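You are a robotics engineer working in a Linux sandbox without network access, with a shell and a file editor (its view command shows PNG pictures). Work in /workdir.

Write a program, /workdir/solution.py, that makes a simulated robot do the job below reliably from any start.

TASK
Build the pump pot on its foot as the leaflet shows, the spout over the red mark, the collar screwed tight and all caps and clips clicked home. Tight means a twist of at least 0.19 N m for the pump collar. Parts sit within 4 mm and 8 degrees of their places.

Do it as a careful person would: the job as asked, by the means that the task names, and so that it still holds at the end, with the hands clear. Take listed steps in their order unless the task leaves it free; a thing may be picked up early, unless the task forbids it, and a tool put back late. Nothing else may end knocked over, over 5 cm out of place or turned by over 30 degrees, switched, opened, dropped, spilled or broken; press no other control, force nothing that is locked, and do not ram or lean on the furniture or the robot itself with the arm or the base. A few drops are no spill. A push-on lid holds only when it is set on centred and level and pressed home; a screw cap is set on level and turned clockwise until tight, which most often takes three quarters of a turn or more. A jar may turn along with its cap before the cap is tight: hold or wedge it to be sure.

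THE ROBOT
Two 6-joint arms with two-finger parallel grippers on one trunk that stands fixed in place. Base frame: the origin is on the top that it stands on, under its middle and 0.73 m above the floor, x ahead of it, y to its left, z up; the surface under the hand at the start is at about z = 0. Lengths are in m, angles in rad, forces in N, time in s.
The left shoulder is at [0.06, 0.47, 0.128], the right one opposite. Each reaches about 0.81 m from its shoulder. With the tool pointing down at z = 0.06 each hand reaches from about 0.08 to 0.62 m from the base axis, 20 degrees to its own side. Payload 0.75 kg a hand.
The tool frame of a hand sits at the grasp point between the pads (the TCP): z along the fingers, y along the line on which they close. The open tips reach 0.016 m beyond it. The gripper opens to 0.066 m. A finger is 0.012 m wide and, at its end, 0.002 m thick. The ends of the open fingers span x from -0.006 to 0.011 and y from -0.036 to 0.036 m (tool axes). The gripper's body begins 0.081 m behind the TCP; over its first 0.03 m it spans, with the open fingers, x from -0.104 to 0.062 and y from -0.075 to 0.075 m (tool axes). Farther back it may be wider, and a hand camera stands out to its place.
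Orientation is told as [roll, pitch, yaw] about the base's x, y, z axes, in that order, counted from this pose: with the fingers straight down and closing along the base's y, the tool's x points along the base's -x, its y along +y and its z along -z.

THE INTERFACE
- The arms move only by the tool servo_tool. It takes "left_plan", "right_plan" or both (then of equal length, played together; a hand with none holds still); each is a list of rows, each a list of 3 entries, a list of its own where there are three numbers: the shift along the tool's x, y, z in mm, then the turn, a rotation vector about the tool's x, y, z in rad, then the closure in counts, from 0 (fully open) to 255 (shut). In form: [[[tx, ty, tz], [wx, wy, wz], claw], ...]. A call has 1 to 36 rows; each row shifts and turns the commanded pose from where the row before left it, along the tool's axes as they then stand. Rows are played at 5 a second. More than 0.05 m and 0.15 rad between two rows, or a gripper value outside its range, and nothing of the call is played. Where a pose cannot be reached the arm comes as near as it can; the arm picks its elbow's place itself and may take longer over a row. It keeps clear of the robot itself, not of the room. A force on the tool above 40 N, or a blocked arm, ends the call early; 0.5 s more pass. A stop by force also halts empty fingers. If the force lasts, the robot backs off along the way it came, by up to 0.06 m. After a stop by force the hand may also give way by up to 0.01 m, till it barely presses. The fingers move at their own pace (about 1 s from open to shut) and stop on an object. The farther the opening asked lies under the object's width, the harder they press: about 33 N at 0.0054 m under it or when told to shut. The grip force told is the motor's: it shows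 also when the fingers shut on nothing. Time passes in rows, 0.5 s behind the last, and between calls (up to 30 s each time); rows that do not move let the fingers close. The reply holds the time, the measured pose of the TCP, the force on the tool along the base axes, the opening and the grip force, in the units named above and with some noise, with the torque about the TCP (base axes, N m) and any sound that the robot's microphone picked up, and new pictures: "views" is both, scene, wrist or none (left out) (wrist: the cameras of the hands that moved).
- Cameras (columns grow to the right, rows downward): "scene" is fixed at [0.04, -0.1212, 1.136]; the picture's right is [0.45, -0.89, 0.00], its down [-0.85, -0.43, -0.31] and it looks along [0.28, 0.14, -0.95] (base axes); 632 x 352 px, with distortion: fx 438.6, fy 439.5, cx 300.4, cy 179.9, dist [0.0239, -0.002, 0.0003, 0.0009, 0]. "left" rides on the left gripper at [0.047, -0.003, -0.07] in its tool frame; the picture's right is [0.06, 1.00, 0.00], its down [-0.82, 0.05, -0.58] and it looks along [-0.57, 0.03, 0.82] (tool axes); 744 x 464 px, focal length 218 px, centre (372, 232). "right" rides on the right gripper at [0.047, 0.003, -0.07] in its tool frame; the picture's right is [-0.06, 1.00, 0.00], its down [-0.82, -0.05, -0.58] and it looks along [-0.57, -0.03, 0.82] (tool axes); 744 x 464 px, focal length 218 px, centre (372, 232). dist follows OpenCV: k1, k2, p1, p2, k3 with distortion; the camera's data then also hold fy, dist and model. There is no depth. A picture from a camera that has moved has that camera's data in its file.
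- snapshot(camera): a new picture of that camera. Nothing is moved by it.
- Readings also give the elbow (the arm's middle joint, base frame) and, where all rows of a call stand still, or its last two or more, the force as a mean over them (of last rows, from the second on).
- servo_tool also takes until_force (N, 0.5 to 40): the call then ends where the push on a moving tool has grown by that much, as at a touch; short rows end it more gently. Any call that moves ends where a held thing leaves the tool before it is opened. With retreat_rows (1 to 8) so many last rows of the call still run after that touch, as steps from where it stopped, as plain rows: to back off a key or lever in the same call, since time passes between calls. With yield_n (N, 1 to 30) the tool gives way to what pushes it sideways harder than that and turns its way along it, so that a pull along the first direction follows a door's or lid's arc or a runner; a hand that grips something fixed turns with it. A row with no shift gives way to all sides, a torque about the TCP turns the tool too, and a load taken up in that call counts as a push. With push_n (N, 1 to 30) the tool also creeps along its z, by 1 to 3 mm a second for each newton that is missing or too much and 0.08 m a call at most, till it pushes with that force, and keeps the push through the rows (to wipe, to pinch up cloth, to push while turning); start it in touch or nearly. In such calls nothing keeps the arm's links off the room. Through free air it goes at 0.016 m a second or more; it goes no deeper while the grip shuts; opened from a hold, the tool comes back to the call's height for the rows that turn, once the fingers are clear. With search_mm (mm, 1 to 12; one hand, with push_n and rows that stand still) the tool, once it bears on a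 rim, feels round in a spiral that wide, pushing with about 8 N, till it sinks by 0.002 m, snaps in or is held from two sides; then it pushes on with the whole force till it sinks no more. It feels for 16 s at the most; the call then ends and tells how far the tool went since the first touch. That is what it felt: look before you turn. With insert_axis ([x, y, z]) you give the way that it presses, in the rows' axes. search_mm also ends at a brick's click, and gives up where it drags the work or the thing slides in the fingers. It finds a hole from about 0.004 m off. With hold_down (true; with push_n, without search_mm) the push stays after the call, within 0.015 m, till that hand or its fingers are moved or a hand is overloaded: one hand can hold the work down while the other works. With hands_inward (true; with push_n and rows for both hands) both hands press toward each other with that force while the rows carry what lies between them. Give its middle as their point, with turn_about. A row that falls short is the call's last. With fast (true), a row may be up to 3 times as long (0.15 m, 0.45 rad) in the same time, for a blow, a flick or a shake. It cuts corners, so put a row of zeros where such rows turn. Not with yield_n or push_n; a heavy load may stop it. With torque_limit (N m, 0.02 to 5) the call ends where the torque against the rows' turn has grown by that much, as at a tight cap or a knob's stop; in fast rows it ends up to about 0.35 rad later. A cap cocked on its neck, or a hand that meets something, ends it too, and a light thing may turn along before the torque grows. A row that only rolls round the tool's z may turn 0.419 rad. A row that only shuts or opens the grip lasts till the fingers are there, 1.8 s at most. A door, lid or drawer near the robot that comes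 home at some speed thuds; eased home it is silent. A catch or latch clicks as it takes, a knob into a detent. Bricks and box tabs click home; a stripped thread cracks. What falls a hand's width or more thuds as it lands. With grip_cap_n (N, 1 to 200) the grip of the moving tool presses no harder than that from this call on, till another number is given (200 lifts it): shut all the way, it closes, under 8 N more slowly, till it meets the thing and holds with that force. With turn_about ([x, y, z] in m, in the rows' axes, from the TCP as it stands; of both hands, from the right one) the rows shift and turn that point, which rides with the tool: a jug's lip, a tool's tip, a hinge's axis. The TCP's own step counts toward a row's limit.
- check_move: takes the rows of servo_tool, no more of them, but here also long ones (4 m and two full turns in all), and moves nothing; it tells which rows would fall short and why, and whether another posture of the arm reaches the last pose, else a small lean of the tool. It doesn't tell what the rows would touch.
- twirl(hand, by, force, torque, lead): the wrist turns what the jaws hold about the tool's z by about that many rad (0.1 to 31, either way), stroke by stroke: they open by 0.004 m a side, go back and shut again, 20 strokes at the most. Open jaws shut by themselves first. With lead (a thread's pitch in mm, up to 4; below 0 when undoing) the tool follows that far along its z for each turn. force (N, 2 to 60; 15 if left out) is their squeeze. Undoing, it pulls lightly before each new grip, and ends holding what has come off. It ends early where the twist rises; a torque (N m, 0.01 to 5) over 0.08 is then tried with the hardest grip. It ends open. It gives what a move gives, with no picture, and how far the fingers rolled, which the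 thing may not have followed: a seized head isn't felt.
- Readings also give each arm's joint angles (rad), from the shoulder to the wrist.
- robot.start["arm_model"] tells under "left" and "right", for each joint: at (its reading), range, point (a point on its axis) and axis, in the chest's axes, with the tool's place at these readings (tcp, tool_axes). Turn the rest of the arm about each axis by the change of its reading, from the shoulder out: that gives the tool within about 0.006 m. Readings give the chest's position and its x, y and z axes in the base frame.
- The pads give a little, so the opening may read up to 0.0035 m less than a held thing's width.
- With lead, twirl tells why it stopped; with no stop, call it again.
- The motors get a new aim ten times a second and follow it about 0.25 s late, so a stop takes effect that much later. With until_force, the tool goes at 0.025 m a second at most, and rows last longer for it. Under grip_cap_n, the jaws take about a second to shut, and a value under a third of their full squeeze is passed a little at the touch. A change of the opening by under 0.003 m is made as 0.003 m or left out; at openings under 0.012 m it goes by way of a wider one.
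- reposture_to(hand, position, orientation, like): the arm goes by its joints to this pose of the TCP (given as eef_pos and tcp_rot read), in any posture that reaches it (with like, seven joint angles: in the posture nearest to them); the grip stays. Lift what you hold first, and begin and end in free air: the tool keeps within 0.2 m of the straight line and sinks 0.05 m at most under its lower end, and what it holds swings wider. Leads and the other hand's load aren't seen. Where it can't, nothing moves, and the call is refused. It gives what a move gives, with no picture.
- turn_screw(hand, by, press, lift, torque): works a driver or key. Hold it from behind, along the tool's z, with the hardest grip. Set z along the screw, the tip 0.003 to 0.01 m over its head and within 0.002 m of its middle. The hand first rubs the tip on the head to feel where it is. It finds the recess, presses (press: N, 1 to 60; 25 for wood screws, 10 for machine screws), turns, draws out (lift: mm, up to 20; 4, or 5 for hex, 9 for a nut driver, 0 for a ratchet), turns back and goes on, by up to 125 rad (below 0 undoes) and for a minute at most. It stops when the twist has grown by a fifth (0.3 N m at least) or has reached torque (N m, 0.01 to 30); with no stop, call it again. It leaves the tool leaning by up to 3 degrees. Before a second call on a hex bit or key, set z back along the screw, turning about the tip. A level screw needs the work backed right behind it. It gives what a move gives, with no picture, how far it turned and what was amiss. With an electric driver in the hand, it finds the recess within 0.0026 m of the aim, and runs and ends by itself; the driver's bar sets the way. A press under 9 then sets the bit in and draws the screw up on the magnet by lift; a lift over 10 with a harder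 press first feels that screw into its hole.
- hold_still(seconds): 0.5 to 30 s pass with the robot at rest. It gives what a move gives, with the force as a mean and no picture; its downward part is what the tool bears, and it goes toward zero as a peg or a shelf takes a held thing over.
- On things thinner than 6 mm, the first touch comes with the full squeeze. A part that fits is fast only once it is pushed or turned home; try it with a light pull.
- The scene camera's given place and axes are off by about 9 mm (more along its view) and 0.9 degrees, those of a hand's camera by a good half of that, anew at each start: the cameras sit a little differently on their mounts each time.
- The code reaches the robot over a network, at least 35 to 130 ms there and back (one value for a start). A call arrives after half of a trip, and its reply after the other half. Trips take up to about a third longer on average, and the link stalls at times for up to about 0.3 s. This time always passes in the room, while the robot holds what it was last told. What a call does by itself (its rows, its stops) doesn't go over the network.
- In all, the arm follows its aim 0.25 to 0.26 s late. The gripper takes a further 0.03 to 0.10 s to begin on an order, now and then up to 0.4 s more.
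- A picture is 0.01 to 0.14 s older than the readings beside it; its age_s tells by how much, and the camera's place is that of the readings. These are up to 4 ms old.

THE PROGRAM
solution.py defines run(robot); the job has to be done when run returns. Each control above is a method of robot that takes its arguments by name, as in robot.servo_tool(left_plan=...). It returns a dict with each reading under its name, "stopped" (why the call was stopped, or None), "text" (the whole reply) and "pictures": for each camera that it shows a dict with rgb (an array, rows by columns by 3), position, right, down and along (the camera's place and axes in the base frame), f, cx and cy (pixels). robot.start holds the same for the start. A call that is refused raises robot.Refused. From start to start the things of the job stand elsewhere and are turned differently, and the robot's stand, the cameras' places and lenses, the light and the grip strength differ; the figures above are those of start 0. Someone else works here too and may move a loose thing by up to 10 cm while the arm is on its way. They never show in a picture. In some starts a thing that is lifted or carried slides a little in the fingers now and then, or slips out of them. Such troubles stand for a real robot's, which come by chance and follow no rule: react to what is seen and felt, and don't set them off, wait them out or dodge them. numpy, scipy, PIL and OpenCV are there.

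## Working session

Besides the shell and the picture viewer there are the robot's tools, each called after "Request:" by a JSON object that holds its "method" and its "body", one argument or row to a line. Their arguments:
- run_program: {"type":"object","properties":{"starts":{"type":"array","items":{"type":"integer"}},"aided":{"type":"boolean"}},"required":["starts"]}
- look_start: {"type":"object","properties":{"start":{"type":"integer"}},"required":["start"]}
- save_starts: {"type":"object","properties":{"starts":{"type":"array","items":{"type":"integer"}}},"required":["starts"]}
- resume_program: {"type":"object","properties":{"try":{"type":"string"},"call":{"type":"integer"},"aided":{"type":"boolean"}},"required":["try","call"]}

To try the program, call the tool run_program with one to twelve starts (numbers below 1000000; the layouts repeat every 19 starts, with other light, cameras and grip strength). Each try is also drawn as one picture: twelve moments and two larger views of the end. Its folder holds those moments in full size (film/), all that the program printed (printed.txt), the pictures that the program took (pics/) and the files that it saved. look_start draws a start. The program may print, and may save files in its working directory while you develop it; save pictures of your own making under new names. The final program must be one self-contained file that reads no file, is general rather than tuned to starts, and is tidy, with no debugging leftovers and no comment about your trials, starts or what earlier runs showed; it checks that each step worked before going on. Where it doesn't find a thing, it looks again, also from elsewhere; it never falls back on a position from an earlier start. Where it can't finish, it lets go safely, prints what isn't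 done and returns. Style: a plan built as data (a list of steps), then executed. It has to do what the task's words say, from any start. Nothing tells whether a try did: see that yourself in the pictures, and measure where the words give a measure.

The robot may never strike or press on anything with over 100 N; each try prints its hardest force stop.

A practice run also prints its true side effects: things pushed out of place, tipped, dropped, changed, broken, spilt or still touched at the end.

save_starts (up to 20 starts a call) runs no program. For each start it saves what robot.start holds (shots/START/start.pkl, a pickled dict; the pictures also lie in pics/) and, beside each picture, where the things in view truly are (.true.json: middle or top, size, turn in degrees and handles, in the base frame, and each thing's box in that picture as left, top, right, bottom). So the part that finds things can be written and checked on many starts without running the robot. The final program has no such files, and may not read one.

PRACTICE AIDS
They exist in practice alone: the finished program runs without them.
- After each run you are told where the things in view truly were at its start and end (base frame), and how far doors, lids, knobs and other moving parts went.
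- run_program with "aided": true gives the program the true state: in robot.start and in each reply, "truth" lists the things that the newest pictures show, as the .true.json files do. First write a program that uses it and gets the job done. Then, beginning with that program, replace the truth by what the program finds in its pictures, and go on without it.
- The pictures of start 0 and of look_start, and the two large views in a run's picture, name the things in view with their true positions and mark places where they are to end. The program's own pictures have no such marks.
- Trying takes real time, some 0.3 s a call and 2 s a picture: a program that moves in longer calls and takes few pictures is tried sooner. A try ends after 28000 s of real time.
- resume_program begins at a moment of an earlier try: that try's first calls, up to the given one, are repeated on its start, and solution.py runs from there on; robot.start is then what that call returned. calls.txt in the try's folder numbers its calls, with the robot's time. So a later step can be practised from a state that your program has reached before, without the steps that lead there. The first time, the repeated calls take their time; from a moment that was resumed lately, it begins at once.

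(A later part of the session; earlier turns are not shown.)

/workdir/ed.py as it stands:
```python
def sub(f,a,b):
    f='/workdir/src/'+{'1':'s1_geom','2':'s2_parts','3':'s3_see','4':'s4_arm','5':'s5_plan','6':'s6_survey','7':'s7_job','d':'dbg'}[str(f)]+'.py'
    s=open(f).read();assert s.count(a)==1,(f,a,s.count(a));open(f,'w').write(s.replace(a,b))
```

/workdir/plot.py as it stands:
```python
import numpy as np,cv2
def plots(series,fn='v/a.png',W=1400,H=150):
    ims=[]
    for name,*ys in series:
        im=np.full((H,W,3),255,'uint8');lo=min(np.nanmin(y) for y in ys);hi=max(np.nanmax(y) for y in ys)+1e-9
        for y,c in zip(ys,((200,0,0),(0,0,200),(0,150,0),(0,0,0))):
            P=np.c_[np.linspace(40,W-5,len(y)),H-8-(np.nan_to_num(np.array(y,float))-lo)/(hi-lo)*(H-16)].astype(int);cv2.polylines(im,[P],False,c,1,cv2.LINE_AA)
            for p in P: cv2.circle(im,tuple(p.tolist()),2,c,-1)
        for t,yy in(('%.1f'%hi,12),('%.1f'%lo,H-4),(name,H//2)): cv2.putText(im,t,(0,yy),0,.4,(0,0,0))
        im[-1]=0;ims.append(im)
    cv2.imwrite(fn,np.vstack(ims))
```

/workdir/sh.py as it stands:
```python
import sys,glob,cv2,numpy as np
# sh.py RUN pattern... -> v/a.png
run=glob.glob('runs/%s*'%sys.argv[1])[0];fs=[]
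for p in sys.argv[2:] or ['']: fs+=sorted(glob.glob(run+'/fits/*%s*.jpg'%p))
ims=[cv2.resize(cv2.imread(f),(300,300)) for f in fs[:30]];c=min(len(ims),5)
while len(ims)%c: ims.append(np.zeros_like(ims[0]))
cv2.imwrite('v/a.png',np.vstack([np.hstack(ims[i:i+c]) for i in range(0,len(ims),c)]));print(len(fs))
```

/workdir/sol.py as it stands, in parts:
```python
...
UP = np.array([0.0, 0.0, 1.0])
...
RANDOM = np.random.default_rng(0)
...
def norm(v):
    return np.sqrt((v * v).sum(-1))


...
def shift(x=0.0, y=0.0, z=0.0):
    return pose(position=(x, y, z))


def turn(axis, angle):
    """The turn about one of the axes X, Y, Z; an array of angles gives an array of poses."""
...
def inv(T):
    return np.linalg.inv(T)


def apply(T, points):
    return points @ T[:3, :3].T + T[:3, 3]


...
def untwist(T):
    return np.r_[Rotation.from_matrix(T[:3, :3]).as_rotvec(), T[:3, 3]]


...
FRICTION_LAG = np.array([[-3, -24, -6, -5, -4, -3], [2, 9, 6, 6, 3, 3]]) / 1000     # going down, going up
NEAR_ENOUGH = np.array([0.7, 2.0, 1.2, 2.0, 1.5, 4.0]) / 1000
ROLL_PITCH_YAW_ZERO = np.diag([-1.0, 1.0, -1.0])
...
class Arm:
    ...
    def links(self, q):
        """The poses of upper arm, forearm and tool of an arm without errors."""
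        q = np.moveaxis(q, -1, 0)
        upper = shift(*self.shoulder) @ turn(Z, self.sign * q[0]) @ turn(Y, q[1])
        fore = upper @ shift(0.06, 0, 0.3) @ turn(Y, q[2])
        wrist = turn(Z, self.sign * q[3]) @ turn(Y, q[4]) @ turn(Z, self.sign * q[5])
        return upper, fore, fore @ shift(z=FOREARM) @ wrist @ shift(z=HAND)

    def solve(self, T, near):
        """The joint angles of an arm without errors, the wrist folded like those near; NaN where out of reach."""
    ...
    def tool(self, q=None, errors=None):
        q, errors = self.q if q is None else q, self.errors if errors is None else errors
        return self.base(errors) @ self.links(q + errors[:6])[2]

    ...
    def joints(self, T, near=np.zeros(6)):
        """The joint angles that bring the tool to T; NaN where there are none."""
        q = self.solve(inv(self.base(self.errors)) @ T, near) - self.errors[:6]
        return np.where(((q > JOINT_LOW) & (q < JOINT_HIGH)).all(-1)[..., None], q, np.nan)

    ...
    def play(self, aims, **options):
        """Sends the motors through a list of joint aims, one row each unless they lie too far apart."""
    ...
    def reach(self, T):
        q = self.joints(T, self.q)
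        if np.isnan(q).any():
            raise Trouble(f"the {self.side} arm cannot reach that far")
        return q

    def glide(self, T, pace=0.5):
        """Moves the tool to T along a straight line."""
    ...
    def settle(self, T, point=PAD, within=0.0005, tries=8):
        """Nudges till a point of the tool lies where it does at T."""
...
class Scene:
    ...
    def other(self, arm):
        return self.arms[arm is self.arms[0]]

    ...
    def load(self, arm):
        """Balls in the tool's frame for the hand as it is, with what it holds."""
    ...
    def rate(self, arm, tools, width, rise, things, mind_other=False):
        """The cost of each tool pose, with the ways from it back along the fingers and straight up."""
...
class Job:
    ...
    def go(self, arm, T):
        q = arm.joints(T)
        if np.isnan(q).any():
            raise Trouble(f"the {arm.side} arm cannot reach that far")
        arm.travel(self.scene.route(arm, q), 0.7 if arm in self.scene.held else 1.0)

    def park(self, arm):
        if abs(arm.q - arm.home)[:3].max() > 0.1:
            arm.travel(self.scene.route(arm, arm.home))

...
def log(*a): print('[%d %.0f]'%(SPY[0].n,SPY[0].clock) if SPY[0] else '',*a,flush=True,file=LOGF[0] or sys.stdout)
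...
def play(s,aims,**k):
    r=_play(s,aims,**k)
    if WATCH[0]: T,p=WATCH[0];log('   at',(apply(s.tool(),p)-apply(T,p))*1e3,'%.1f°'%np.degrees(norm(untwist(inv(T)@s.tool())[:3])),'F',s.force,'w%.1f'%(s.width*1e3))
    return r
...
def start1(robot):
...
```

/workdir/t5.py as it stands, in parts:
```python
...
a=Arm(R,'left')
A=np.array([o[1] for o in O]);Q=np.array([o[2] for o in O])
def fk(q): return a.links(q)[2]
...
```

```bash
cd /workdir; cat > t6.py <<'E'
from t5 import *
TA=fk(A);TQ=fk(Q)
for i in list(range(24,84)):
    f=lambda T:np.r_[T[:3,3],Rotation.from_matrix(T[:3,:3]@ROLL_PITCH_YAW_ZERO).as_euler('XYZ')]*1e3
    d=TQ[i,:3,:3]@TQ[i-1,:3,:3].T;w=Rotation.from_matrix(d).as_rotvec()*1e3
    print(i,f(TA[i]),f(TQ[i]),w,TQ[i,:3,:3].T@w)
E
python t6.py
```

```text
24 [ 265.6  170.8  257.5 -204.  -186.6 -995.9] [ 266.9  171.   255.4 -199.1 -188.5 -998.3] [-2.2 -0.3 -0.3] [ 1.  -2.  -0.1]
25 [ 264.9  170.7  256.2 -200.6 -182.5 -994.6] [ 266.2  170.5  255.5 -199.1 -188.5 -998.3] [-0.  0.  0.] [ 0. -0. -0.]
26 [ 264.2  170.6  254.8 -197.3 -178.4 -993.3] [ 265.4  170.2  254.5 -198.9 -183.1 -996.4] [-0.2  5.7  0.7] [ 4.5  3.1 -1.8]
27 [ 263.5  170.5  253.5 -193.9 -174.3 -992. ] [ 264.6  170.9  254.2 -195.5 -180.9 -996. ] [ 3.3  2.2 -0. ] [0.  4.  0.2]
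28 [ 262.8  170.4  252.1 -190.6 -170.2 -990.7] [ 264.1  170.9  254.1 -194.9 -178.1 -996. ] [ 0.6  2.7 -0.5] [2.  2.  0.1]
29 [ 262.1  170.3  250.8 -187.2 -166.2 -989.5] [ 263.7  170.8  254.  -194.8 -178.3 -995. ] [-0.  0.  1.] [-0.3  0.  -1. ]
30 [ 261.4  170.2  249.5 -183.9 -162.1 -988.2] [ 261.8  170.4  252.7 -190.7 -175.4 -995.4] [ 4.2  2.8 -1. ] [0.3 5.  1.2]
31 [ 260.7  170.2  248.2 -180.5 -158.  -987. ] [ 260.   171.4  251.9 -185.  -163.7 -993.9] [ 5.4 11.7 -0.7] [ 6.8 11.  -0.5]
32 [ 259.9  170.1  246.8 -177.2 -153.9 -985.8] [ 259.7  170.5  251.7 -188.4 -165.9 -994.4] [-3.3 -2.2 -0. ] [-0.  -4.  -0.1]
33 [ 259.2  170.   245.5 -173.8 -149.9 -984.5] [ 259.3  169.6  250.6 -185.  -163.7 -993.9] [3.3 2.2 0. ] [0.  4.  0.1]
34 [ 258.5  169.9  244.2 -170.4 -145.8 -983.3] [ 257.8  169.2  249.  -181.8 -157.4 -987.8] [2.3 7.4 4.8] [ 3.6  6.2 -5.6]
35 [ 257.7  169.9  242.9 -167.  -141.8 -982.1] [ 257.6  169.1  248.1 -180.4 -155.9 -989.6] [ 1.7  1.1 -2. ] [0.5 1.9 2. ]
36 [ 257.   169.8  241.6 -163.7 -137.7 -980.9] [ 256.4  168.7  246.5 -177.1 -148.1 -988.3] [ 3.1  7.9 -0.2] [ 4.8  7.  -0.8]
37 [ 256.3  169.8  240.3 -160.3 -133.7 -979.8] [ 255.9  169.2  244.8 -172.6 -143.9 -987.8] [ 4.4  4.2 -0.2] [1.  6.  0.1]
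38 [ 255.5  169.7  239.  -156.9 -129.6 -978.6] [ 255.9  169.2  244.3 -171.1 -144.4 -986.6] [ 1.4 -0.2  1.2] [-1.2  1.  -1. ]
39 [ 254.8  169.7  237.7 -153.5 -125.6 -977.5] [ 255.1  169.   243.3 -170.6 -137.8 -987.6] [ 0.6  6.3 -2.1] [5.2 4.  1.1]
40 [ 254.   169.6  236.4 -150.1 -121.6 -976.3] [ 254.1  169.   241.1 -162.  -132.5 -980.8] [7.7 6.4 5.8] [-0.3 10.1 -5.7]
41 [ 253.3  169.6  235.1 -146.7 -117.5 -975.2] [ 253.4  168.8  240.6 -160.  -131.7 -978.6] [1.7 1.1 2. ] [-0.4  2.  -1.9]
42 [ 252.5  169.6  233.8 -143.3 -113.5 -974.1] [ 252.4  168.6  239.5 -158.5 -124.9 -977.5] [ 1.4  6.9 -0. ] [ 4.8  5.  -0.9]
43 [ 251.8  169.6  232.6 -139.9 -109.5 -973. ] [ 252.7  168.5  236.7 -147.1 -122.  -976.3] [11.3  3.   0.8] [-4.  11.   0.2]
44 [ 251.   169.5  231.3 -136.5 -105.5 -971.9] [ 251.   168.8  234.8 -144.2 -117.4 -977. ] [ 3.   4.4 -1.4] [2.2 5.  1.1]
45 [ 250.3  169.5  230.  -133.1 -101.5 -970.8] [ 250.6  168.9  234.3 -141.7 -115.8 -976.8] [ 2.5  1.7 -0. ] [-0.  3.  0.]
46 [ 249.5  169.5  228.8 -129.7  -97.5 -969.7] [ 249.6  169.5  233.4 -141.6 -108.7 -975.8] [-0.   7.1 -0.1] [ 5.8  4.  -0.9]
47 [ 248.8  169.5  227.5 -126.3  -93.5 -968.6] [ 249.3  170.1  231.9 -137.7 -107.3 -975.4] [3.9 1.5 0.2] [-1.  4.  0.]
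48 [ 248.   169.5  226.3 -122.8  -89.5 -967.6] [ 247.8  169.4  230.8 -136.7  -99.8 -973.4] [0.8 7.7 1. ] [ 5.7  5.  -1.9]
49 [ 247.2  169.5  225.  -119.4  -85.5 -966.5] [ 247.3  169.5  229.6 -134.2  -98.1 -973.2] [2.5 1.7 0. ] [0. 3. 0.]
50 [ 246.4  169.6  223.8 -116.   -81.6 -965.5] [ 246.9  169.4  228.5 -130.9  -95.8 -972.9] [ 3.3  2.3 -0. ] [-0.  4.  0.]
51 [ 245.7  169.6  222.5 -112.5  -77.6 -964.5] [ 246.4  169.3  227.2 -128.4  -94.1 -972.7] [ 2.5  1.7 -0. ] [0. 3. 0.]
52 [ 244.9  169.6  221.3 -109.1  -73.6 -963.5] [ 245.1  168.9  226.2 -127.   -87.3 -971.6] [1.3 6.9 0.2] [ 4.8  5.  -1. ]
53 [ 244.1  169.6  220.  -105.6  -69.7 -962.5] [ 244.6  168.7  224.  -116.8  -82.7 -971.7] [10.2  4.6 -0.7] [-1.9 11.   1. ]
54 [ 244.9  169.6  221.3 -109.1  -73.6 -963.5] [ 244.1  169.6  223.5 -112.7  -79.8 -971.4] [ 4.1  2.8 -0. ] [0. 5. 0.]
55 [ 245.7  169.6  222.5 -112.5  -77.6 -964.5] [ 244.4  168.7  223.6 -115.2  -81.5 -971.6] [-2.5 -1.7 -0. ] [-0. -3. -0.]
56 [ 246.4  169.6  223.8 -116.   -81.6 -965.5] [ 245.3  169.1  223.6 -115.2  -81.5 -971.6] [0. 0. 0.] [ 0.  0. -0.]
57 [ 247.2  169.5  225.  -119.4  -85.5 -966.5] [ 245.4  169.   223.7 -115.9  -82.3 -969.6] [-0.8 -0.6  2. ] [-0.3 -1.  -2. ]
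58 [ 248.   169.5  226.3 -122.8  -89.5 -967.6] [ 246.8  170.   223.9 -112.3  -89.3 -971.3] [ 3.7 -7.1 -0.9] [-7.7 -1.   2. ]
59 [ 248.8  169.5  227.5 -126.3  -93.5 -968.6] [ 247.9  169.7  224.7 -115.6  -91.5 -971.6] [-3.3 -2.3 -0. ] [-0. -4. -0.]
60 [ 249.5  169.5  228.8 -129.7  -97.5 -969.7] [ 249.   169.7  225.2 -117.   -94.9 -971.7] [-1.3 -3.3  0.3] [-2. -3. -0.]
61 [ 250.3  169.5  230.  -133.1 -101.5 -970.8] [ 249.4  169.5  225.9 -117.5  -97.6 -971.7] [-0.5 -2.8  0.3] [-2. -2. -0.]
62 [ 251.   169.5  231.3 -136.5 -105.5 -971.9] [ 250.5  168.1  226.4 -125.  -102.7 -972.3] [-7.4 -5.1  0. ] [-0.  -9.  -0.1]
63 [ 251.8  169.6  232.6 -139.9 -109.5 -973. ] [ 250.5  168.1  226.6 -125.  -102.7 -972.3] [-0.  0.  0.] [ 0. -0. -0.]
64 [ 252.5  169.6  233.8 -143.3 -113.5 -974.1] [ 251.3  168.7  226.9 -124.8 -103.  -970.3] [0. 0. 2.] [-0.3  0.  -2. ]
65 [ 253.3  169.6  235.1 -146.7 -117.5 -975.2] [ 252.2  169.   227.6 -126.1 -106.3 -970.4] [-1.3 -3.3  0.3] [-2. -3. -0.]
66 [ 254.   169.6  236.4 -150.1 -121.6 -976.3] [ 254.1  168.5  229.8 -132.9 -114.6 -981.8] [ -5.5  -9.7 -10.2] [ -3.1 -10.2  10.7]
67 [ 254.8  169.7  237.7 -153.5 -125.6 -977.5] [ 254.2  168.5  230.1 -132.9 -114.6 -981.8] [-0. -0.  0.] [ 0. -0. -0.]
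68 [ 255.5  169.7  239.  -156.9 -129.6 -978.6] [ 254.2  168.2  231.5 -134.5 -115.7 -982. ] [-1.7 -1.1 -0. ] [ 0. -2. -0.]
69 [ 256.3  169.8  240.3 -160.3 -133.7 -979.8] [ 255.   168.3  233.9 -142.9 -124.9 -982.7] [-8.3 -9.2  0.5] [ -3.  -12.   -0.3]
70 [ 257.   169.8  241.6 -163.7 -137.7 -980.9] [ 255.3  168.4  234.2 -142.9 -124.9 -982.7] [-0. -0.  0.] [-0. -0. -0.]
71 [ 257.7  169.9  242.9 -167.  -141.8 -982.1] [ 256.5  168.5  235.3 -145.1 -128.8 -982.9] [-2.2 -3.9  0.4] [-2.  -4.  -0.1]
72 [ 258.5  169.9  244.2 -170.4 -145.8 -983.3] [ 257.8  169.3  236.2 -145.8 -135.  -983.8] [-0.6 -6.3 -0. ] [-4.8 -4.   0.9]
73 [ 259.2  170.   245.5 -173.8 -149.9 -984.5] [ 259.2  169.1  237.4 -149.5 -138.6 -984.2] [-3.6 -3.6  0.2] [-1.  -5.  -0.2]
74 [ 259.9  170.1  246.8 -177.2 -153.9 -985.8] [ 260.3  169.2  239.  -153.1 -142.2 -984.5] [-3.6 -3.6  0.2] [-1.  -5.  -0.2]
75 [ 260.7  170.2  248.2 -180.5 -158.  -987. ] [ 260.7  168.7  240.6 -156.2 -146.6 -984.8] [-3.  -4.4  0.4] [-2.  -5.  -0.2]
76 [ 261.4  170.2  249.5 -183.9 -162.1 -988.2] [ 261.2  169.   243.1 -163.9 -155.1 -986.5] [-7.5 -8.6 -0.4] [ -2.8 -11.    0.6]
77 [ 262.1  170.3  250.8 -187.2 -166.2 -989.5] [ 261.5  168.8  243.4 -164.8 -155.6 -986.6] [-0.8 -0.6  0. ] [-0. -1. -0.]
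78 [ 262.8  170.4  252.1 -190.6 -170.2 -990.7] [ 263.2  169.   244.8 -168.  -158.  -986. ] [-3.3 -2.2  1. ] [-0.2 -4.  -1.1]
79 [ 263.5  170.5  253.5 -193.9 -174.3 -992. ] [ 264.   169.3  247.3 -176.9 -166.9 -992.8] [-7.8 -9.9 -5.1] [ -2.6 -12.2   5.4]
80 [ 264.2  170.6  254.8 -197.3 -178.4 -993.3] [ 264.   169.3  247.5 -175.8 -168.5 -992.6] [ 1.1 -1.6  0.5] [-2. -0. -0.]
81 [ 264.9  170.7  256.2 -200.6 -182.5 -994.6] [ 264.7  169.5  248.5 -177.2 -170.  -990.8] [-1.7 -1.1  2. ] [-0.5 -1.9 -2. ]
82 [ 265.6  170.8  257.5 -204.  -186.6 -995.9] [ 265.7  169.1  250.8 -187.7 -179.8 -993.9] [-10.  -10.2  -1.3] [ -2.5 -14.1   1.3]
83 [ 266.3  171.   258.9 -207.3 -190.7 -997.2] [ 265.7  169.2  251.3 -189.4 -180.9 -994.2] [-1.7 -1.1 -0. ] [ 0.  -2.  -0.1]
```

```bash
cd /workdir; cat > t6.py <<'E'
from t5 import *
TA=fk(A);P=TA[:,:3,3];Z0=ROLL_PITCH_YAW_ZERO;RA=TA[:,:3,:3]
def reps():
    for nm,pre,post in (('RZ',np.eye(3),Z0),('R',np.eye(3),np.eye(3)),('ZR',Z0,np.eye(3))):
        M=Rotation.from_matrix(pre@RA@post)
        for seq in ('xyz','XYZ','ZXY','YXZ','XZY','YZX'):
            yield nm+seq,M.as_euler(seq),lambda e,seq=seq,pre=pre,post=post:pre@Rotation.from_euler(seq,e).as_matrix()@post,(.01,)
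        yield nm+'rv',M.as_rotvec(),lambda e,pre=pre,post=post:pre@Rotation.from_rotvec(e).as_matrix()@post,(.01,)
        if nm=='R':
            yield nm+'q',M.as_quat(),lambda e,pre=pre,post=post:pre@Rotation.from_quat(e).as_matrix()@post,(.01,.005,.004)
print('base',np.diff(Q-A,axis=0)[:84][:,[0,3,5]].std(0)*1e3)
for nm,E,back,gs in reps():
  if nm.startswith('ZR') or nm in('Rxyz',): continue
  for gr in gs:
    n=E.shape[1];G=np.r_[[1e-3]*3,[gr]*n]
    def sc(d):
        v=np.round(np.c_[P,E][:84]/G+d)*G;T=TA[:84].copy();T[:,:3,3]=v[:,:3];T[:,:3,:3]=back(v[:,3:])
        return np.diff(Q[:84]-a.solve(T,A[:84]),axis=0)[:,[0,3,5]].std(0)*1e3
    best=None
    for t in range(2):
        d=RANDOM.uniform(-.5,.5,3+n)
        for it in range(2):
            for k in range(3+n):
                c=np.linspace(-.5,.4,10);d[k]=c[np.argmin([sc(np.r_[d[:k],x,d[k+1:]]).sum() for x in c])]
        if best is None or sc(d).sum()<sc(best).sum(): best=d
    print(nm,gr,best,sc(best))
E
python t6.py 2>&1 | grep -v -i warn
```

```text
base [1.5 2.2 2.7]
RZxyz 0.01 [ 0.1 -0.1  0.  -0.4  0.2  0. ] [2.2 3.9 3.7]
RZXYZ 0.01 [-0.2  0.3  0.1 -0.5  0.4 -0.3] [2.7 4.5 4.5]
RZZXY 0.01 [0.  0.3 0.3 0.2 0.4 0.2] [2.2 4.  3.1]
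RZYXZ 0.01 [-0.1  0.2  0.   0.3  0.4 -0.2] [2.5 4.4 2.7]
RZXZY 0.01 [ 0.1 -0.5  0.3  0.3  0.  -0.4] [1.9 2.8 2.8]
RZYZX 0.01 [0.  0.2 0.4 0.  0.  0.2] [2.8 5.4 4.3]
RZrv 0.01 [ 0.2  0.2 -0.1 -0.5 -0.1 -0.1] [2.1 3.2 3.3]
RXYZ 0.01 [ 0.  -0.1  0.   0.3 -0.2  0. ] [2.6 4.6 4.3]
RZXY 0.01 [ 0.   0.3  0.3  0.2  0.4 -0.4] [2.3 4.  3.1]
RYXZ 0.01 [-0.1 -0.3  0.1  0.2  0.1  0.2] [2.7 4.6 3.4]
RXZY 0.01 [0.1 0.1 0.1 0.3 0.  0.4] [1.8 2.8 2.8]
RYZX 0.01 [ 0.  -0.5  0.4 -0.2  0.1 -0.2] [2.7 5.4 4.5]
Rrv 0.01 [0.  0.3 0.1 0.3 0.4 0.2] [2.1 3.1 3.4]
Rq 0.01 [ 0.3 -0.1  0.3 -0.1 -0.4  0.4  0.1] [2.5 4.1 3.4]
Rq 0.005 [ 0.   0.2  0.1 -0.5  0.2 -0.4 -0.1] [2.  3.5 3. ]
Rq 0.004 [ 0.   0.2 -0.2 -0.2  0.1 -0.5  0.3] [1.9 3.4 2.9]
```

```bash
cd /workdir; cat > t6.py <<'E'
from t5 import *
TA=fk(A);P=TA[:,:3,3];Z0=ROLL_PITCH_YAW_ZERO;RA=TA[:,:3,:3];N=84
def reps():
    for nm,pre,post in (('RZ',np.eye(3),Z0),):
        M=Rotation.from_matrix(pre@RA@post)
        for seq in ('xyz','XYZ','ZXY','YXZ','XZY','YZX'):
            yield nm+seq,M.as_euler(seq),lambda e,seq=seq,pre=pre,post=post:pre@Rotation.from_euler(seq,e).as_matrix()@post,(.01,)
        yield nm+'rv',M.as_rotvec(),lambda e,pre=pre,post=post:pre@Rotation.from_rotvec(e).as_matrix()@post,(.01,)
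        yield nm+'q',M.as_quat(),lambda e,pre=pre,post=post:pre@Rotation.from_quat(e).as_matrix()@post,(.01,.005)
    M=Rotation.from_matrix(RA);yield 'Rrv',M.as_rotvec(),lambda e:Rotation.from_rotvec(e).as_matrix(),(.01,)
Bs=np.arange(0,6)[:,None]*1e-3
def res(S):
    q=np.tile(S[0],(len(Bs),1));o=[]
    for s in S: q=np.clip(q,s-Bs,s+Bs);o.append(q)
    r=np.diff(Q[:N,None]-np.array(o),axis=0)[:,:,[0,3,5]].std(0)*1e3
    return r.min(0),r.argmin(0)
print('base',res(A[:N]))
for nm,E,back,gs in reps():
  for gr in gs:
    n=E.shape[1];G=np.r_[[1e-3]*3,[gr]*n]
    def sc(d):
        v=np.round(np.c_[P,E][:N]/G+d)*G;T=TA[:N].copy();T[:,:3,3]=v[:,:3];T[:,:3,:3]=back(v[:,3:])
        return res(a.solve(T,A[:N]))
    best=None
    for t in range(3):
        d=RANDOM.uniform(-.5,.5,3+n)
        for it in range(3):
            for k in range(3+n):
                c=np.linspace(-.5,.4,10);d[k]=c[np.argmin([sc(np.r_[d[:k],x,d[k+1:]])[0].sum() for x in c])]
        if best is None or sc(d)[0].sum()<sc(best)[0].sum(): best=d
    print(nm,gr,best,sc(best))
E
python t6.py 2>&1 | grep -v -i warn
```

```text
base (array([1.5, 2.1, 2.7]), array([1, 3, 1]))
RZxyz 0.01 [ 0.3  0.2 -0.5 -0.3 -0.5  0.3] (array([1.6, 3. , 2.8]), array([4, 5, 5]))
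RZXYZ 0.01 [ 0.   0.2  0.1 -0.2  0.   0.1] (array([1.8, 2.6, 2.7]), array([4, 5, 5]))
RZZXY 0.01 [ 0.1  0.2  0.3  0.1 -0.1 -0.3] (array([1.4, 3.3, 2.8]), array([3, 5, 5]))
RZYXZ 0.01 [ 0.1  0.1 -0.3 -0.5  0.1 -0.2] (array([1.7, 2.6, 2.7]), array([5, 4, 3]))
RZXZY 0.01 [0.  0.2 0.1 0.2 0.  0.2] (array([1.5, 2.5, 2.6]), array([3, 5, 3]))
RZYZX 0.01 [ 0.  -0.5 -0.4  0.1  0.   0.4] (array([1.6, 3. , 2.8]), array([5, 5, 5]))
RZrv 0.01 [ 0.1  0.1  0.   0.  -0.1 -0.1] (array([1.7, 2.5, 2.7]), array([3, 5, 4]))
RZq 0.01 [ 0.   0.2  0.1  0.4 -0.1  0.  -0.1] (array([1.6, 3. , 2.9]), array([4, 5, 4]))
RZq 0.005 [ 0.2  0.1  0.1  0.   0.2 -0.5  0.2] (array([1.6, 2.4, 2.6]), array([4, 5, 5]))
Rrv 0.01 [ 0.   0.2  0.3  0.1  0.4 -0.3] (array([1.5, 2.4, 2.5]), array([2, 5, 5]))
```

```bash
cd /workdir; cat > m1.py <<'E'
def run(robot):
    job=start1(robot);a=job.arms[0];job.park(job.arms[1]);OUT=[]
    a.errors[:]=0
    T=shift(.40,.47,.22)@turn(Y,np.pi)
    job.go(a,T)
    def st(tag,d):
        r=robot.servo_tool(left_plan=[[list(d[:3]),list(d[3:]),0]]);OUT.append((tag,d,r['left_eef_pos'],r['left_tcp_rot'],r['left_joint angles']))
    for k in range(4): st('hold',[0]*6)
    for k in range(45): st('rz',[0,0,0,0,0,.001])
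    for k in range(25): st('-rz',[0,0,0,0,0,-.001])
    for k in range(35): st('y',[0,.2,0,0,0,0])
    for k in range(20): st('-y',[0,-.2,0,0,0,0])
    for k in range(35): st('rx',[0,0,0,.001,0,0])
    pickle.dump(OUT,open('OUT.pkl','wb'))
E
./mk m1.py
```

```text
(no output)
```

Request:
{"method": "run_program", "body": {
  "starts": [1],
  "aided": true
}}

```text
start 1: the program ran to its end; ended at 135 s after 166 calls; force stops 0; side effects: none; picture: runs/016_start1/film.png
truly, at the start (base frame, m): turntable foot middle [0.312, 0.067, 0.016], turned -81.0 degrees; ball ring middle [0.159, 0.042, 0.004], turned 76.0 degrees; bottom pan middle [0.146, 0.313, 0.014], turned 157.0 degrees; liner seat middle [0.18, 0.169, 0.012], turned -67.0 degrees; wide glass liner middle [0.363, 0.23, 0.067], turned 179.0 degrees; trim band middle [0.22, 0.516, 0.008], turned 157.0 degrees; neck seal middle [0.166, -0.097, 0.004], turned -69.0 degrees; riser tube middle [0.48, -0.088, 0.017], turned -19.0 degrees; pump bellows middle [0.413, -0.241, 0.014], turned 139.0 degrees; pump spring middle [0.368, -0.056, 0.014], turned 47.0 degrees; push plate middle [0.32, -0.232, 0.014], turned -126.0 degrees; pivot cap middle [0.287, 0.368, 0.008], turned -79.0 degrees; steel jacket middle [0.409, 0.377, 0.054], turned 125.0 degrees; pot shoulder middle [0.229, -0.375, 0.041], turned 137.0 degrees; pouring spout middle [0.07, -0.072, 0.007], turned 136.0 degrees; pump collar middle [0.253, -0.111, 0.011], turned -91.0 degrees
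truly, at the end (base frame, m): turntable foot middle [0.312, 0.067, 0.016], turned -81.0 degrees; ball ring middle [0.159, 0.042, 0.004], turned 76.0 degrees; bottom pan middle [0.146, 0.313, 0.014], turned 157.0 degrees; liner seat middle [0.18, 0.169, 0.012], turned -67.0 degrees; wide glass liner middle [0.363, 0.23, 0.067], turned 179.0 degrees; trim band middle [0.22, 0.516, 0.008], turned 157.0 degrees; neck seal middle [0.166, -0.097, 0.004], turned -69.0 degrees; riser tube middle [0.48, -0.088, 0.017], turned -19.0 degrees; pump bellows middle [0.413, -0.241, 0.014], turned 139.0 degrees; pump spring middle [0.368, -0.056, 0.014], turned 47.0 degrees; push plate middle [0.32, -0.232, 0.014], turned -126.0 degrees; pivot cap middle [0.287, 0.368, 0.008], turned -79.0 degrees; steel jacket middle [0.409, 0.377, 0.054], turned 125.0 degrees; pot shoulder middle [0.229, -0.375, 0.041], turned 137.0 degrees; pouring spout middle [0.07, -0.072, 0.007], turned 136.0 degrees; pump collar middle [0.253, -0.111, 0.011], turned -91.0 degrees
```

```bash
cd /workdir; python - <<'E'
import pickle;from plot import *
O=pickle.load(open('runs/016_start1/OUT.pkl','rb'))
P=np.array([o[2] for o in O])*1e3;E=np.array([o[3] for o in O])*1e3;J=np.array([o[4] for o in O])[:,[0,1,3,4,5,6]]*1e3;D=np.cumsum([o[1] for o in O],0)
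plots([('y',P[:,1]-P[0,1],D[:,1]),('roll',E[:,0]-E[0,0],-D[:,3]*1e3),('yaw',E[:,2]-E[0,2],-D[:,5]*1e3)]+[('j%d'%j,J[:,j]-J[0,j]) for j in (0,3,5)],H=170)
E
```

```text
(no output)
```

View /workdir/v/a.png

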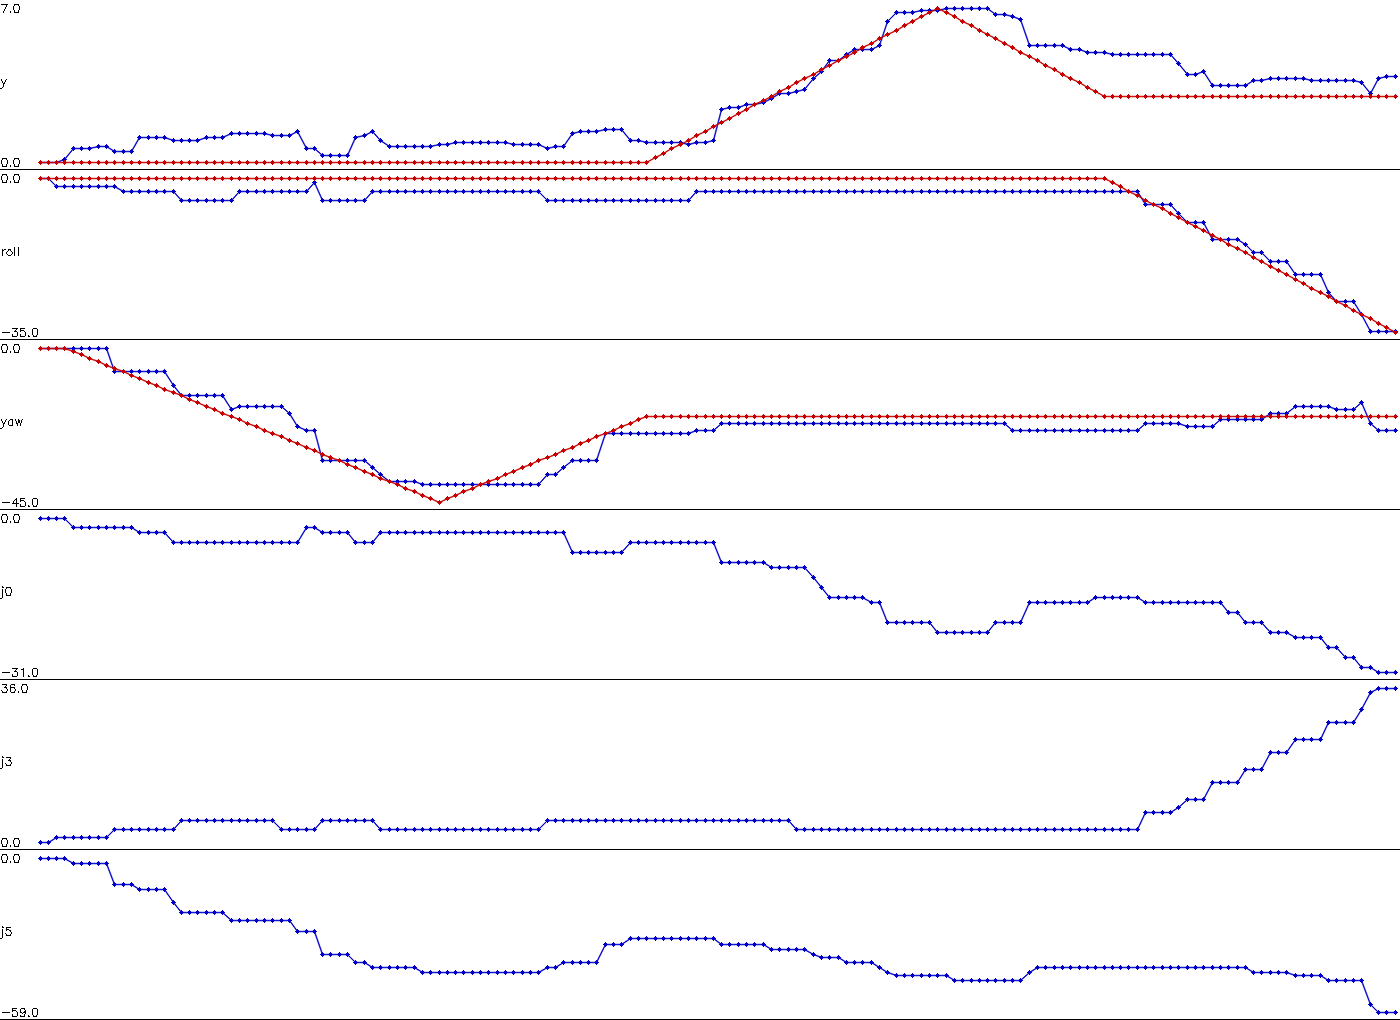

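```bash
cd /workdir
cat > m1.py <<'E'
FR=np.array([1.5,16,5.5,1.5,5,2])/1e3
def run(robot):
    job=start1(robot);job.scene.at={};OUT=[];rng=np.random.default_rng(1)
    for a in job.arms: job.park(a)
    pt=np.array([0,0,.04])
    for k in range(10):
        a=job.arms[k%2];job.park(job.scene.other(a))
        while True:
            p=np.array([rng.uniform(.25,.33),-a.sign*rng.uniform(0,.2),rng.uniform(.2,.28)]);az=np.arctan2(*(p-a.shoulder)[1::-1])
            T=shift(*p)@turn(Z,az+rng.uniform(-.5,.5))@turn(Y,np.pi-rng.choice([0,.26,.52,.78]))@turn(Z,rng.uniform(-1,1))
            if np.isfinite(job.scene.rate(a,T[None],.06,.04,[])[0]) and abs(a.joints(T)[4])>.4: break
        a.bias=np.array([0,-5,0,2,0,0])/1e3
        def err(h): return apply(a.tool(),pt)-apply(shift(z=h)@T,pt)
        def stepB(h,gain,thr,brake):
            w=a.reach(shift(z=h)@T);d=w-a.q;mv=abs(d)>thr
            a.dir=np.where(mv,np.sign(d),a.dir*brake);a.play([w+a.bias+a.dir*FR]);a.bias+=gain*np.clip(w-a.q,-.008,.008)*(mv|(FR<.003))
        for var in 'ABCDE':
            a.lag=FRICTION_LAG.copy();job.go(a,shift(z=.03)@T);a.glide(shift(z=.016)@T,.25);a.dir=np.sign(a.aim-a.q-a.bias)
            E=[]
            if var=='A':
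                a.settle(shift(z=.012)@T,pt,tries=3);lead=a.aim-a.q
                for h in (.009,.006,.003,0):
                    w=a.reach(shift(z=h)@T);lead=np.where(abs(w-a.q)>NEAR_ENOUGH,np.where(w>a.q,a.lag[1],a.lag[0]),lead);a.play([w+lead]);E.append(err(h))
            if var in 'BDE':
                for h in (.015,.0135,.012,.009,.006,.003,0):
                    stepB(h,.5 if h>.01 else .3,np.array([1,3,2,2,2,3])/1e3*(1 if var!='E' else 2),{'B':0,'D':1,'E':.6}[var]);E.append(err(h))
            if var=='C':
                last=.016
                for h in (.015,.0135,.012,.009,.006,.003,0):
                    e=err(last)*[1,1,.5];A=a.links(a.aim)[2];A=shift(*(-(.7 if h>.01 else .4)*e+UP*(h-last)))@A;last=h;a.play([a.solve(A,a.aim)]);E.append(err(h))
            OUT.append((k,var,np.array(E[-4:])*1e3,np.degrees(norm(untwist(inv(T)@a.tool())[:3]))))
    pickle.dump(OUT,open('OUT.pkl','wb'))
E
./mk m1.py
```

```text
(no output)
```

Request:
{"method": "run_program", "body": {
  "starts": [1],
  "aided": true
}}

```text
start 1: the program ran to its end; ended at 537 s after 460 calls; force stops 0; side effects: none; picture: runs/017_start1/film.png
truly, at the start (base frame, m): turntable foot middle [0.312, 0.067, 0.016], turned -81.0 degrees; ball ring middle [0.159, 0.042, 0.004], turned 76.0 degrees; bottom pan middle [0.146, 0.313, 0.014], turned 157.0 degrees; liner seat middle [0.18, 0.169, 0.012], turned -67.0 degrees; wide glass liner middle [0.363, 0.23, 0.067], turned 179.0 degrees; trim band middle [0.22, 0.516, 0.008], turned 157.0 degrees; neck seal middle [0.166, -0.097, 0.004], turned -69.0 degrees; riser tube middle [0.48, -0.088, 0.017], turned -19.0 degrees; pump bellows middle [0.413, -0.241, 0.014], turned 139.0 degrees; pump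 spring middle [0.368, -0.056, 0.014], turned 47.0 degrees; push plate middle [0.32, -0.232, 0.014], turned -126.0 degrees; pivot cap middle [0.287, 0.368, 0.008], turned -79.0 degrees; steel jacket middle [0.409, 0.377, 0.054], turned 125.0 degrees; pot shoulder middle [0.229, -0.375, 0.041], turned 137.0 degrees; pouring spout middle [0.07, -0.072, 0.007], turned 136.0 degrees; pump collar middle [0.253, -0.111, 0.011], turned -91.0 degrees
truly, at the end (base frame, m): turntable foot middle [0.312, 0.067, 0.016], turned -81.0 degrees; ball ring middle [0.159, 0.042, 0.004], turned 76.0 degrees; bottom pan middle [0.146, 0.313, 0.014], turned 157.0 degrees; liner seat middle [0.18, 0.169, 0.012], turned -67.0 degrees; wide glass liner middle [0.363, 0.23, 0.067], turned 179.0 degrees; trim band middle [0.22, 0.516, 0.008], turned 157.0 degrees; neck seal middle [0.166, -0.097, 0.004], turned -69.0 degrees; riser tube middle [0.48, -0.088, 0.017], turned -19.0 degrees; pump bellows middle [0.413, -0.241, 0.014], turned 139.0 degrees; pump spring middle [0.368, -0.056, 0.014], turned 47.0 degrees; push plate middle [0.32, -0.232, 0.014], turned -126.0 degrees; pivot cap middle [0.287, 0.368, 0.008], turned -79.0 degrees; steel jacket middle [0.409, 0.377, 0.054], turned 125.0 degrees; pot shoulder middle [0.229, -0.375, 0.041], turned 137.0 degrees; pouring spout middle [0.07, -0.072, 0.007], turned 136.0 degrees; pump collar middle [0.253, -0.111, 0.011], turned -91.0 degrees
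```

```bash
cd /workdir; python - <<'E'
import pickle,numpy as np
np.set_printoptions(precision=2,suppress=True,linewidth=200)
O=pickle.load(open('runs/017_start1/OUT.pkl','rb'))
for v in 'ABCDE':
    E=np.array([o[2] for o in O if o[1]==v]);l=np.hypot(E[...,0],E[...,1])
    print(v,'lat rms',np.sqrt((l**2).mean(0)),'med %.2f p90 %.2f'%(np.median(l),np.percentile(l,90)),'z rms',np.sqrt((E[...,2]**2).mean(0)),'ang',np.mean([o[3] for o in O if o[1]==v]).round(2),l.mean(1))
E
```

```text
A lat rms [1.07 1.46 1.76 1.23] med 1.08 p90 2.05 z rms [1.48 1.63 2.02 1.5 ] ang 0.28 [0.6  0.96 0.61 1.97 1.3  1.29 1.83 1.27 0.81 1.61]
B lat rms [0.6  0.73 0.91 1.04] med 0.63 p90 1.40 z rms [1.31 1.1  1.61 1.54] ang 0.25 [0.93 0.77 0.77 0.77 0.58 0.63 0.64 1.2  0.64 0.36]
C lat rms [0.7  0.79 0.81 1.06] med 0.66 p90 1.29 z rms [1.14 1.6  1.29 0.99] ang 0.37 [0.4  0.64 0.52 0.79 1.32 0.62 0.48 0.88 0.62 1.21]
D lat rms [0.85 0.86 0.47 0.7 ] med 0.57 p90 1.07 z rms [1.36 0.8  0.91 0.73] ang 0.2 [0.9  0.71 0.8  0.78 0.72 0.38 0.32 0.73 0.41 0.68]
E lat rms [0.65 0.69 0.75 0.76] med 0.58 p90 1.07 z rms [1.74 1.29 1.31 0.63] ang 0.23 [0.37 0.69 0.38 0.56 0.46 0.52 0.92 0.87 0.81 0.77]
```

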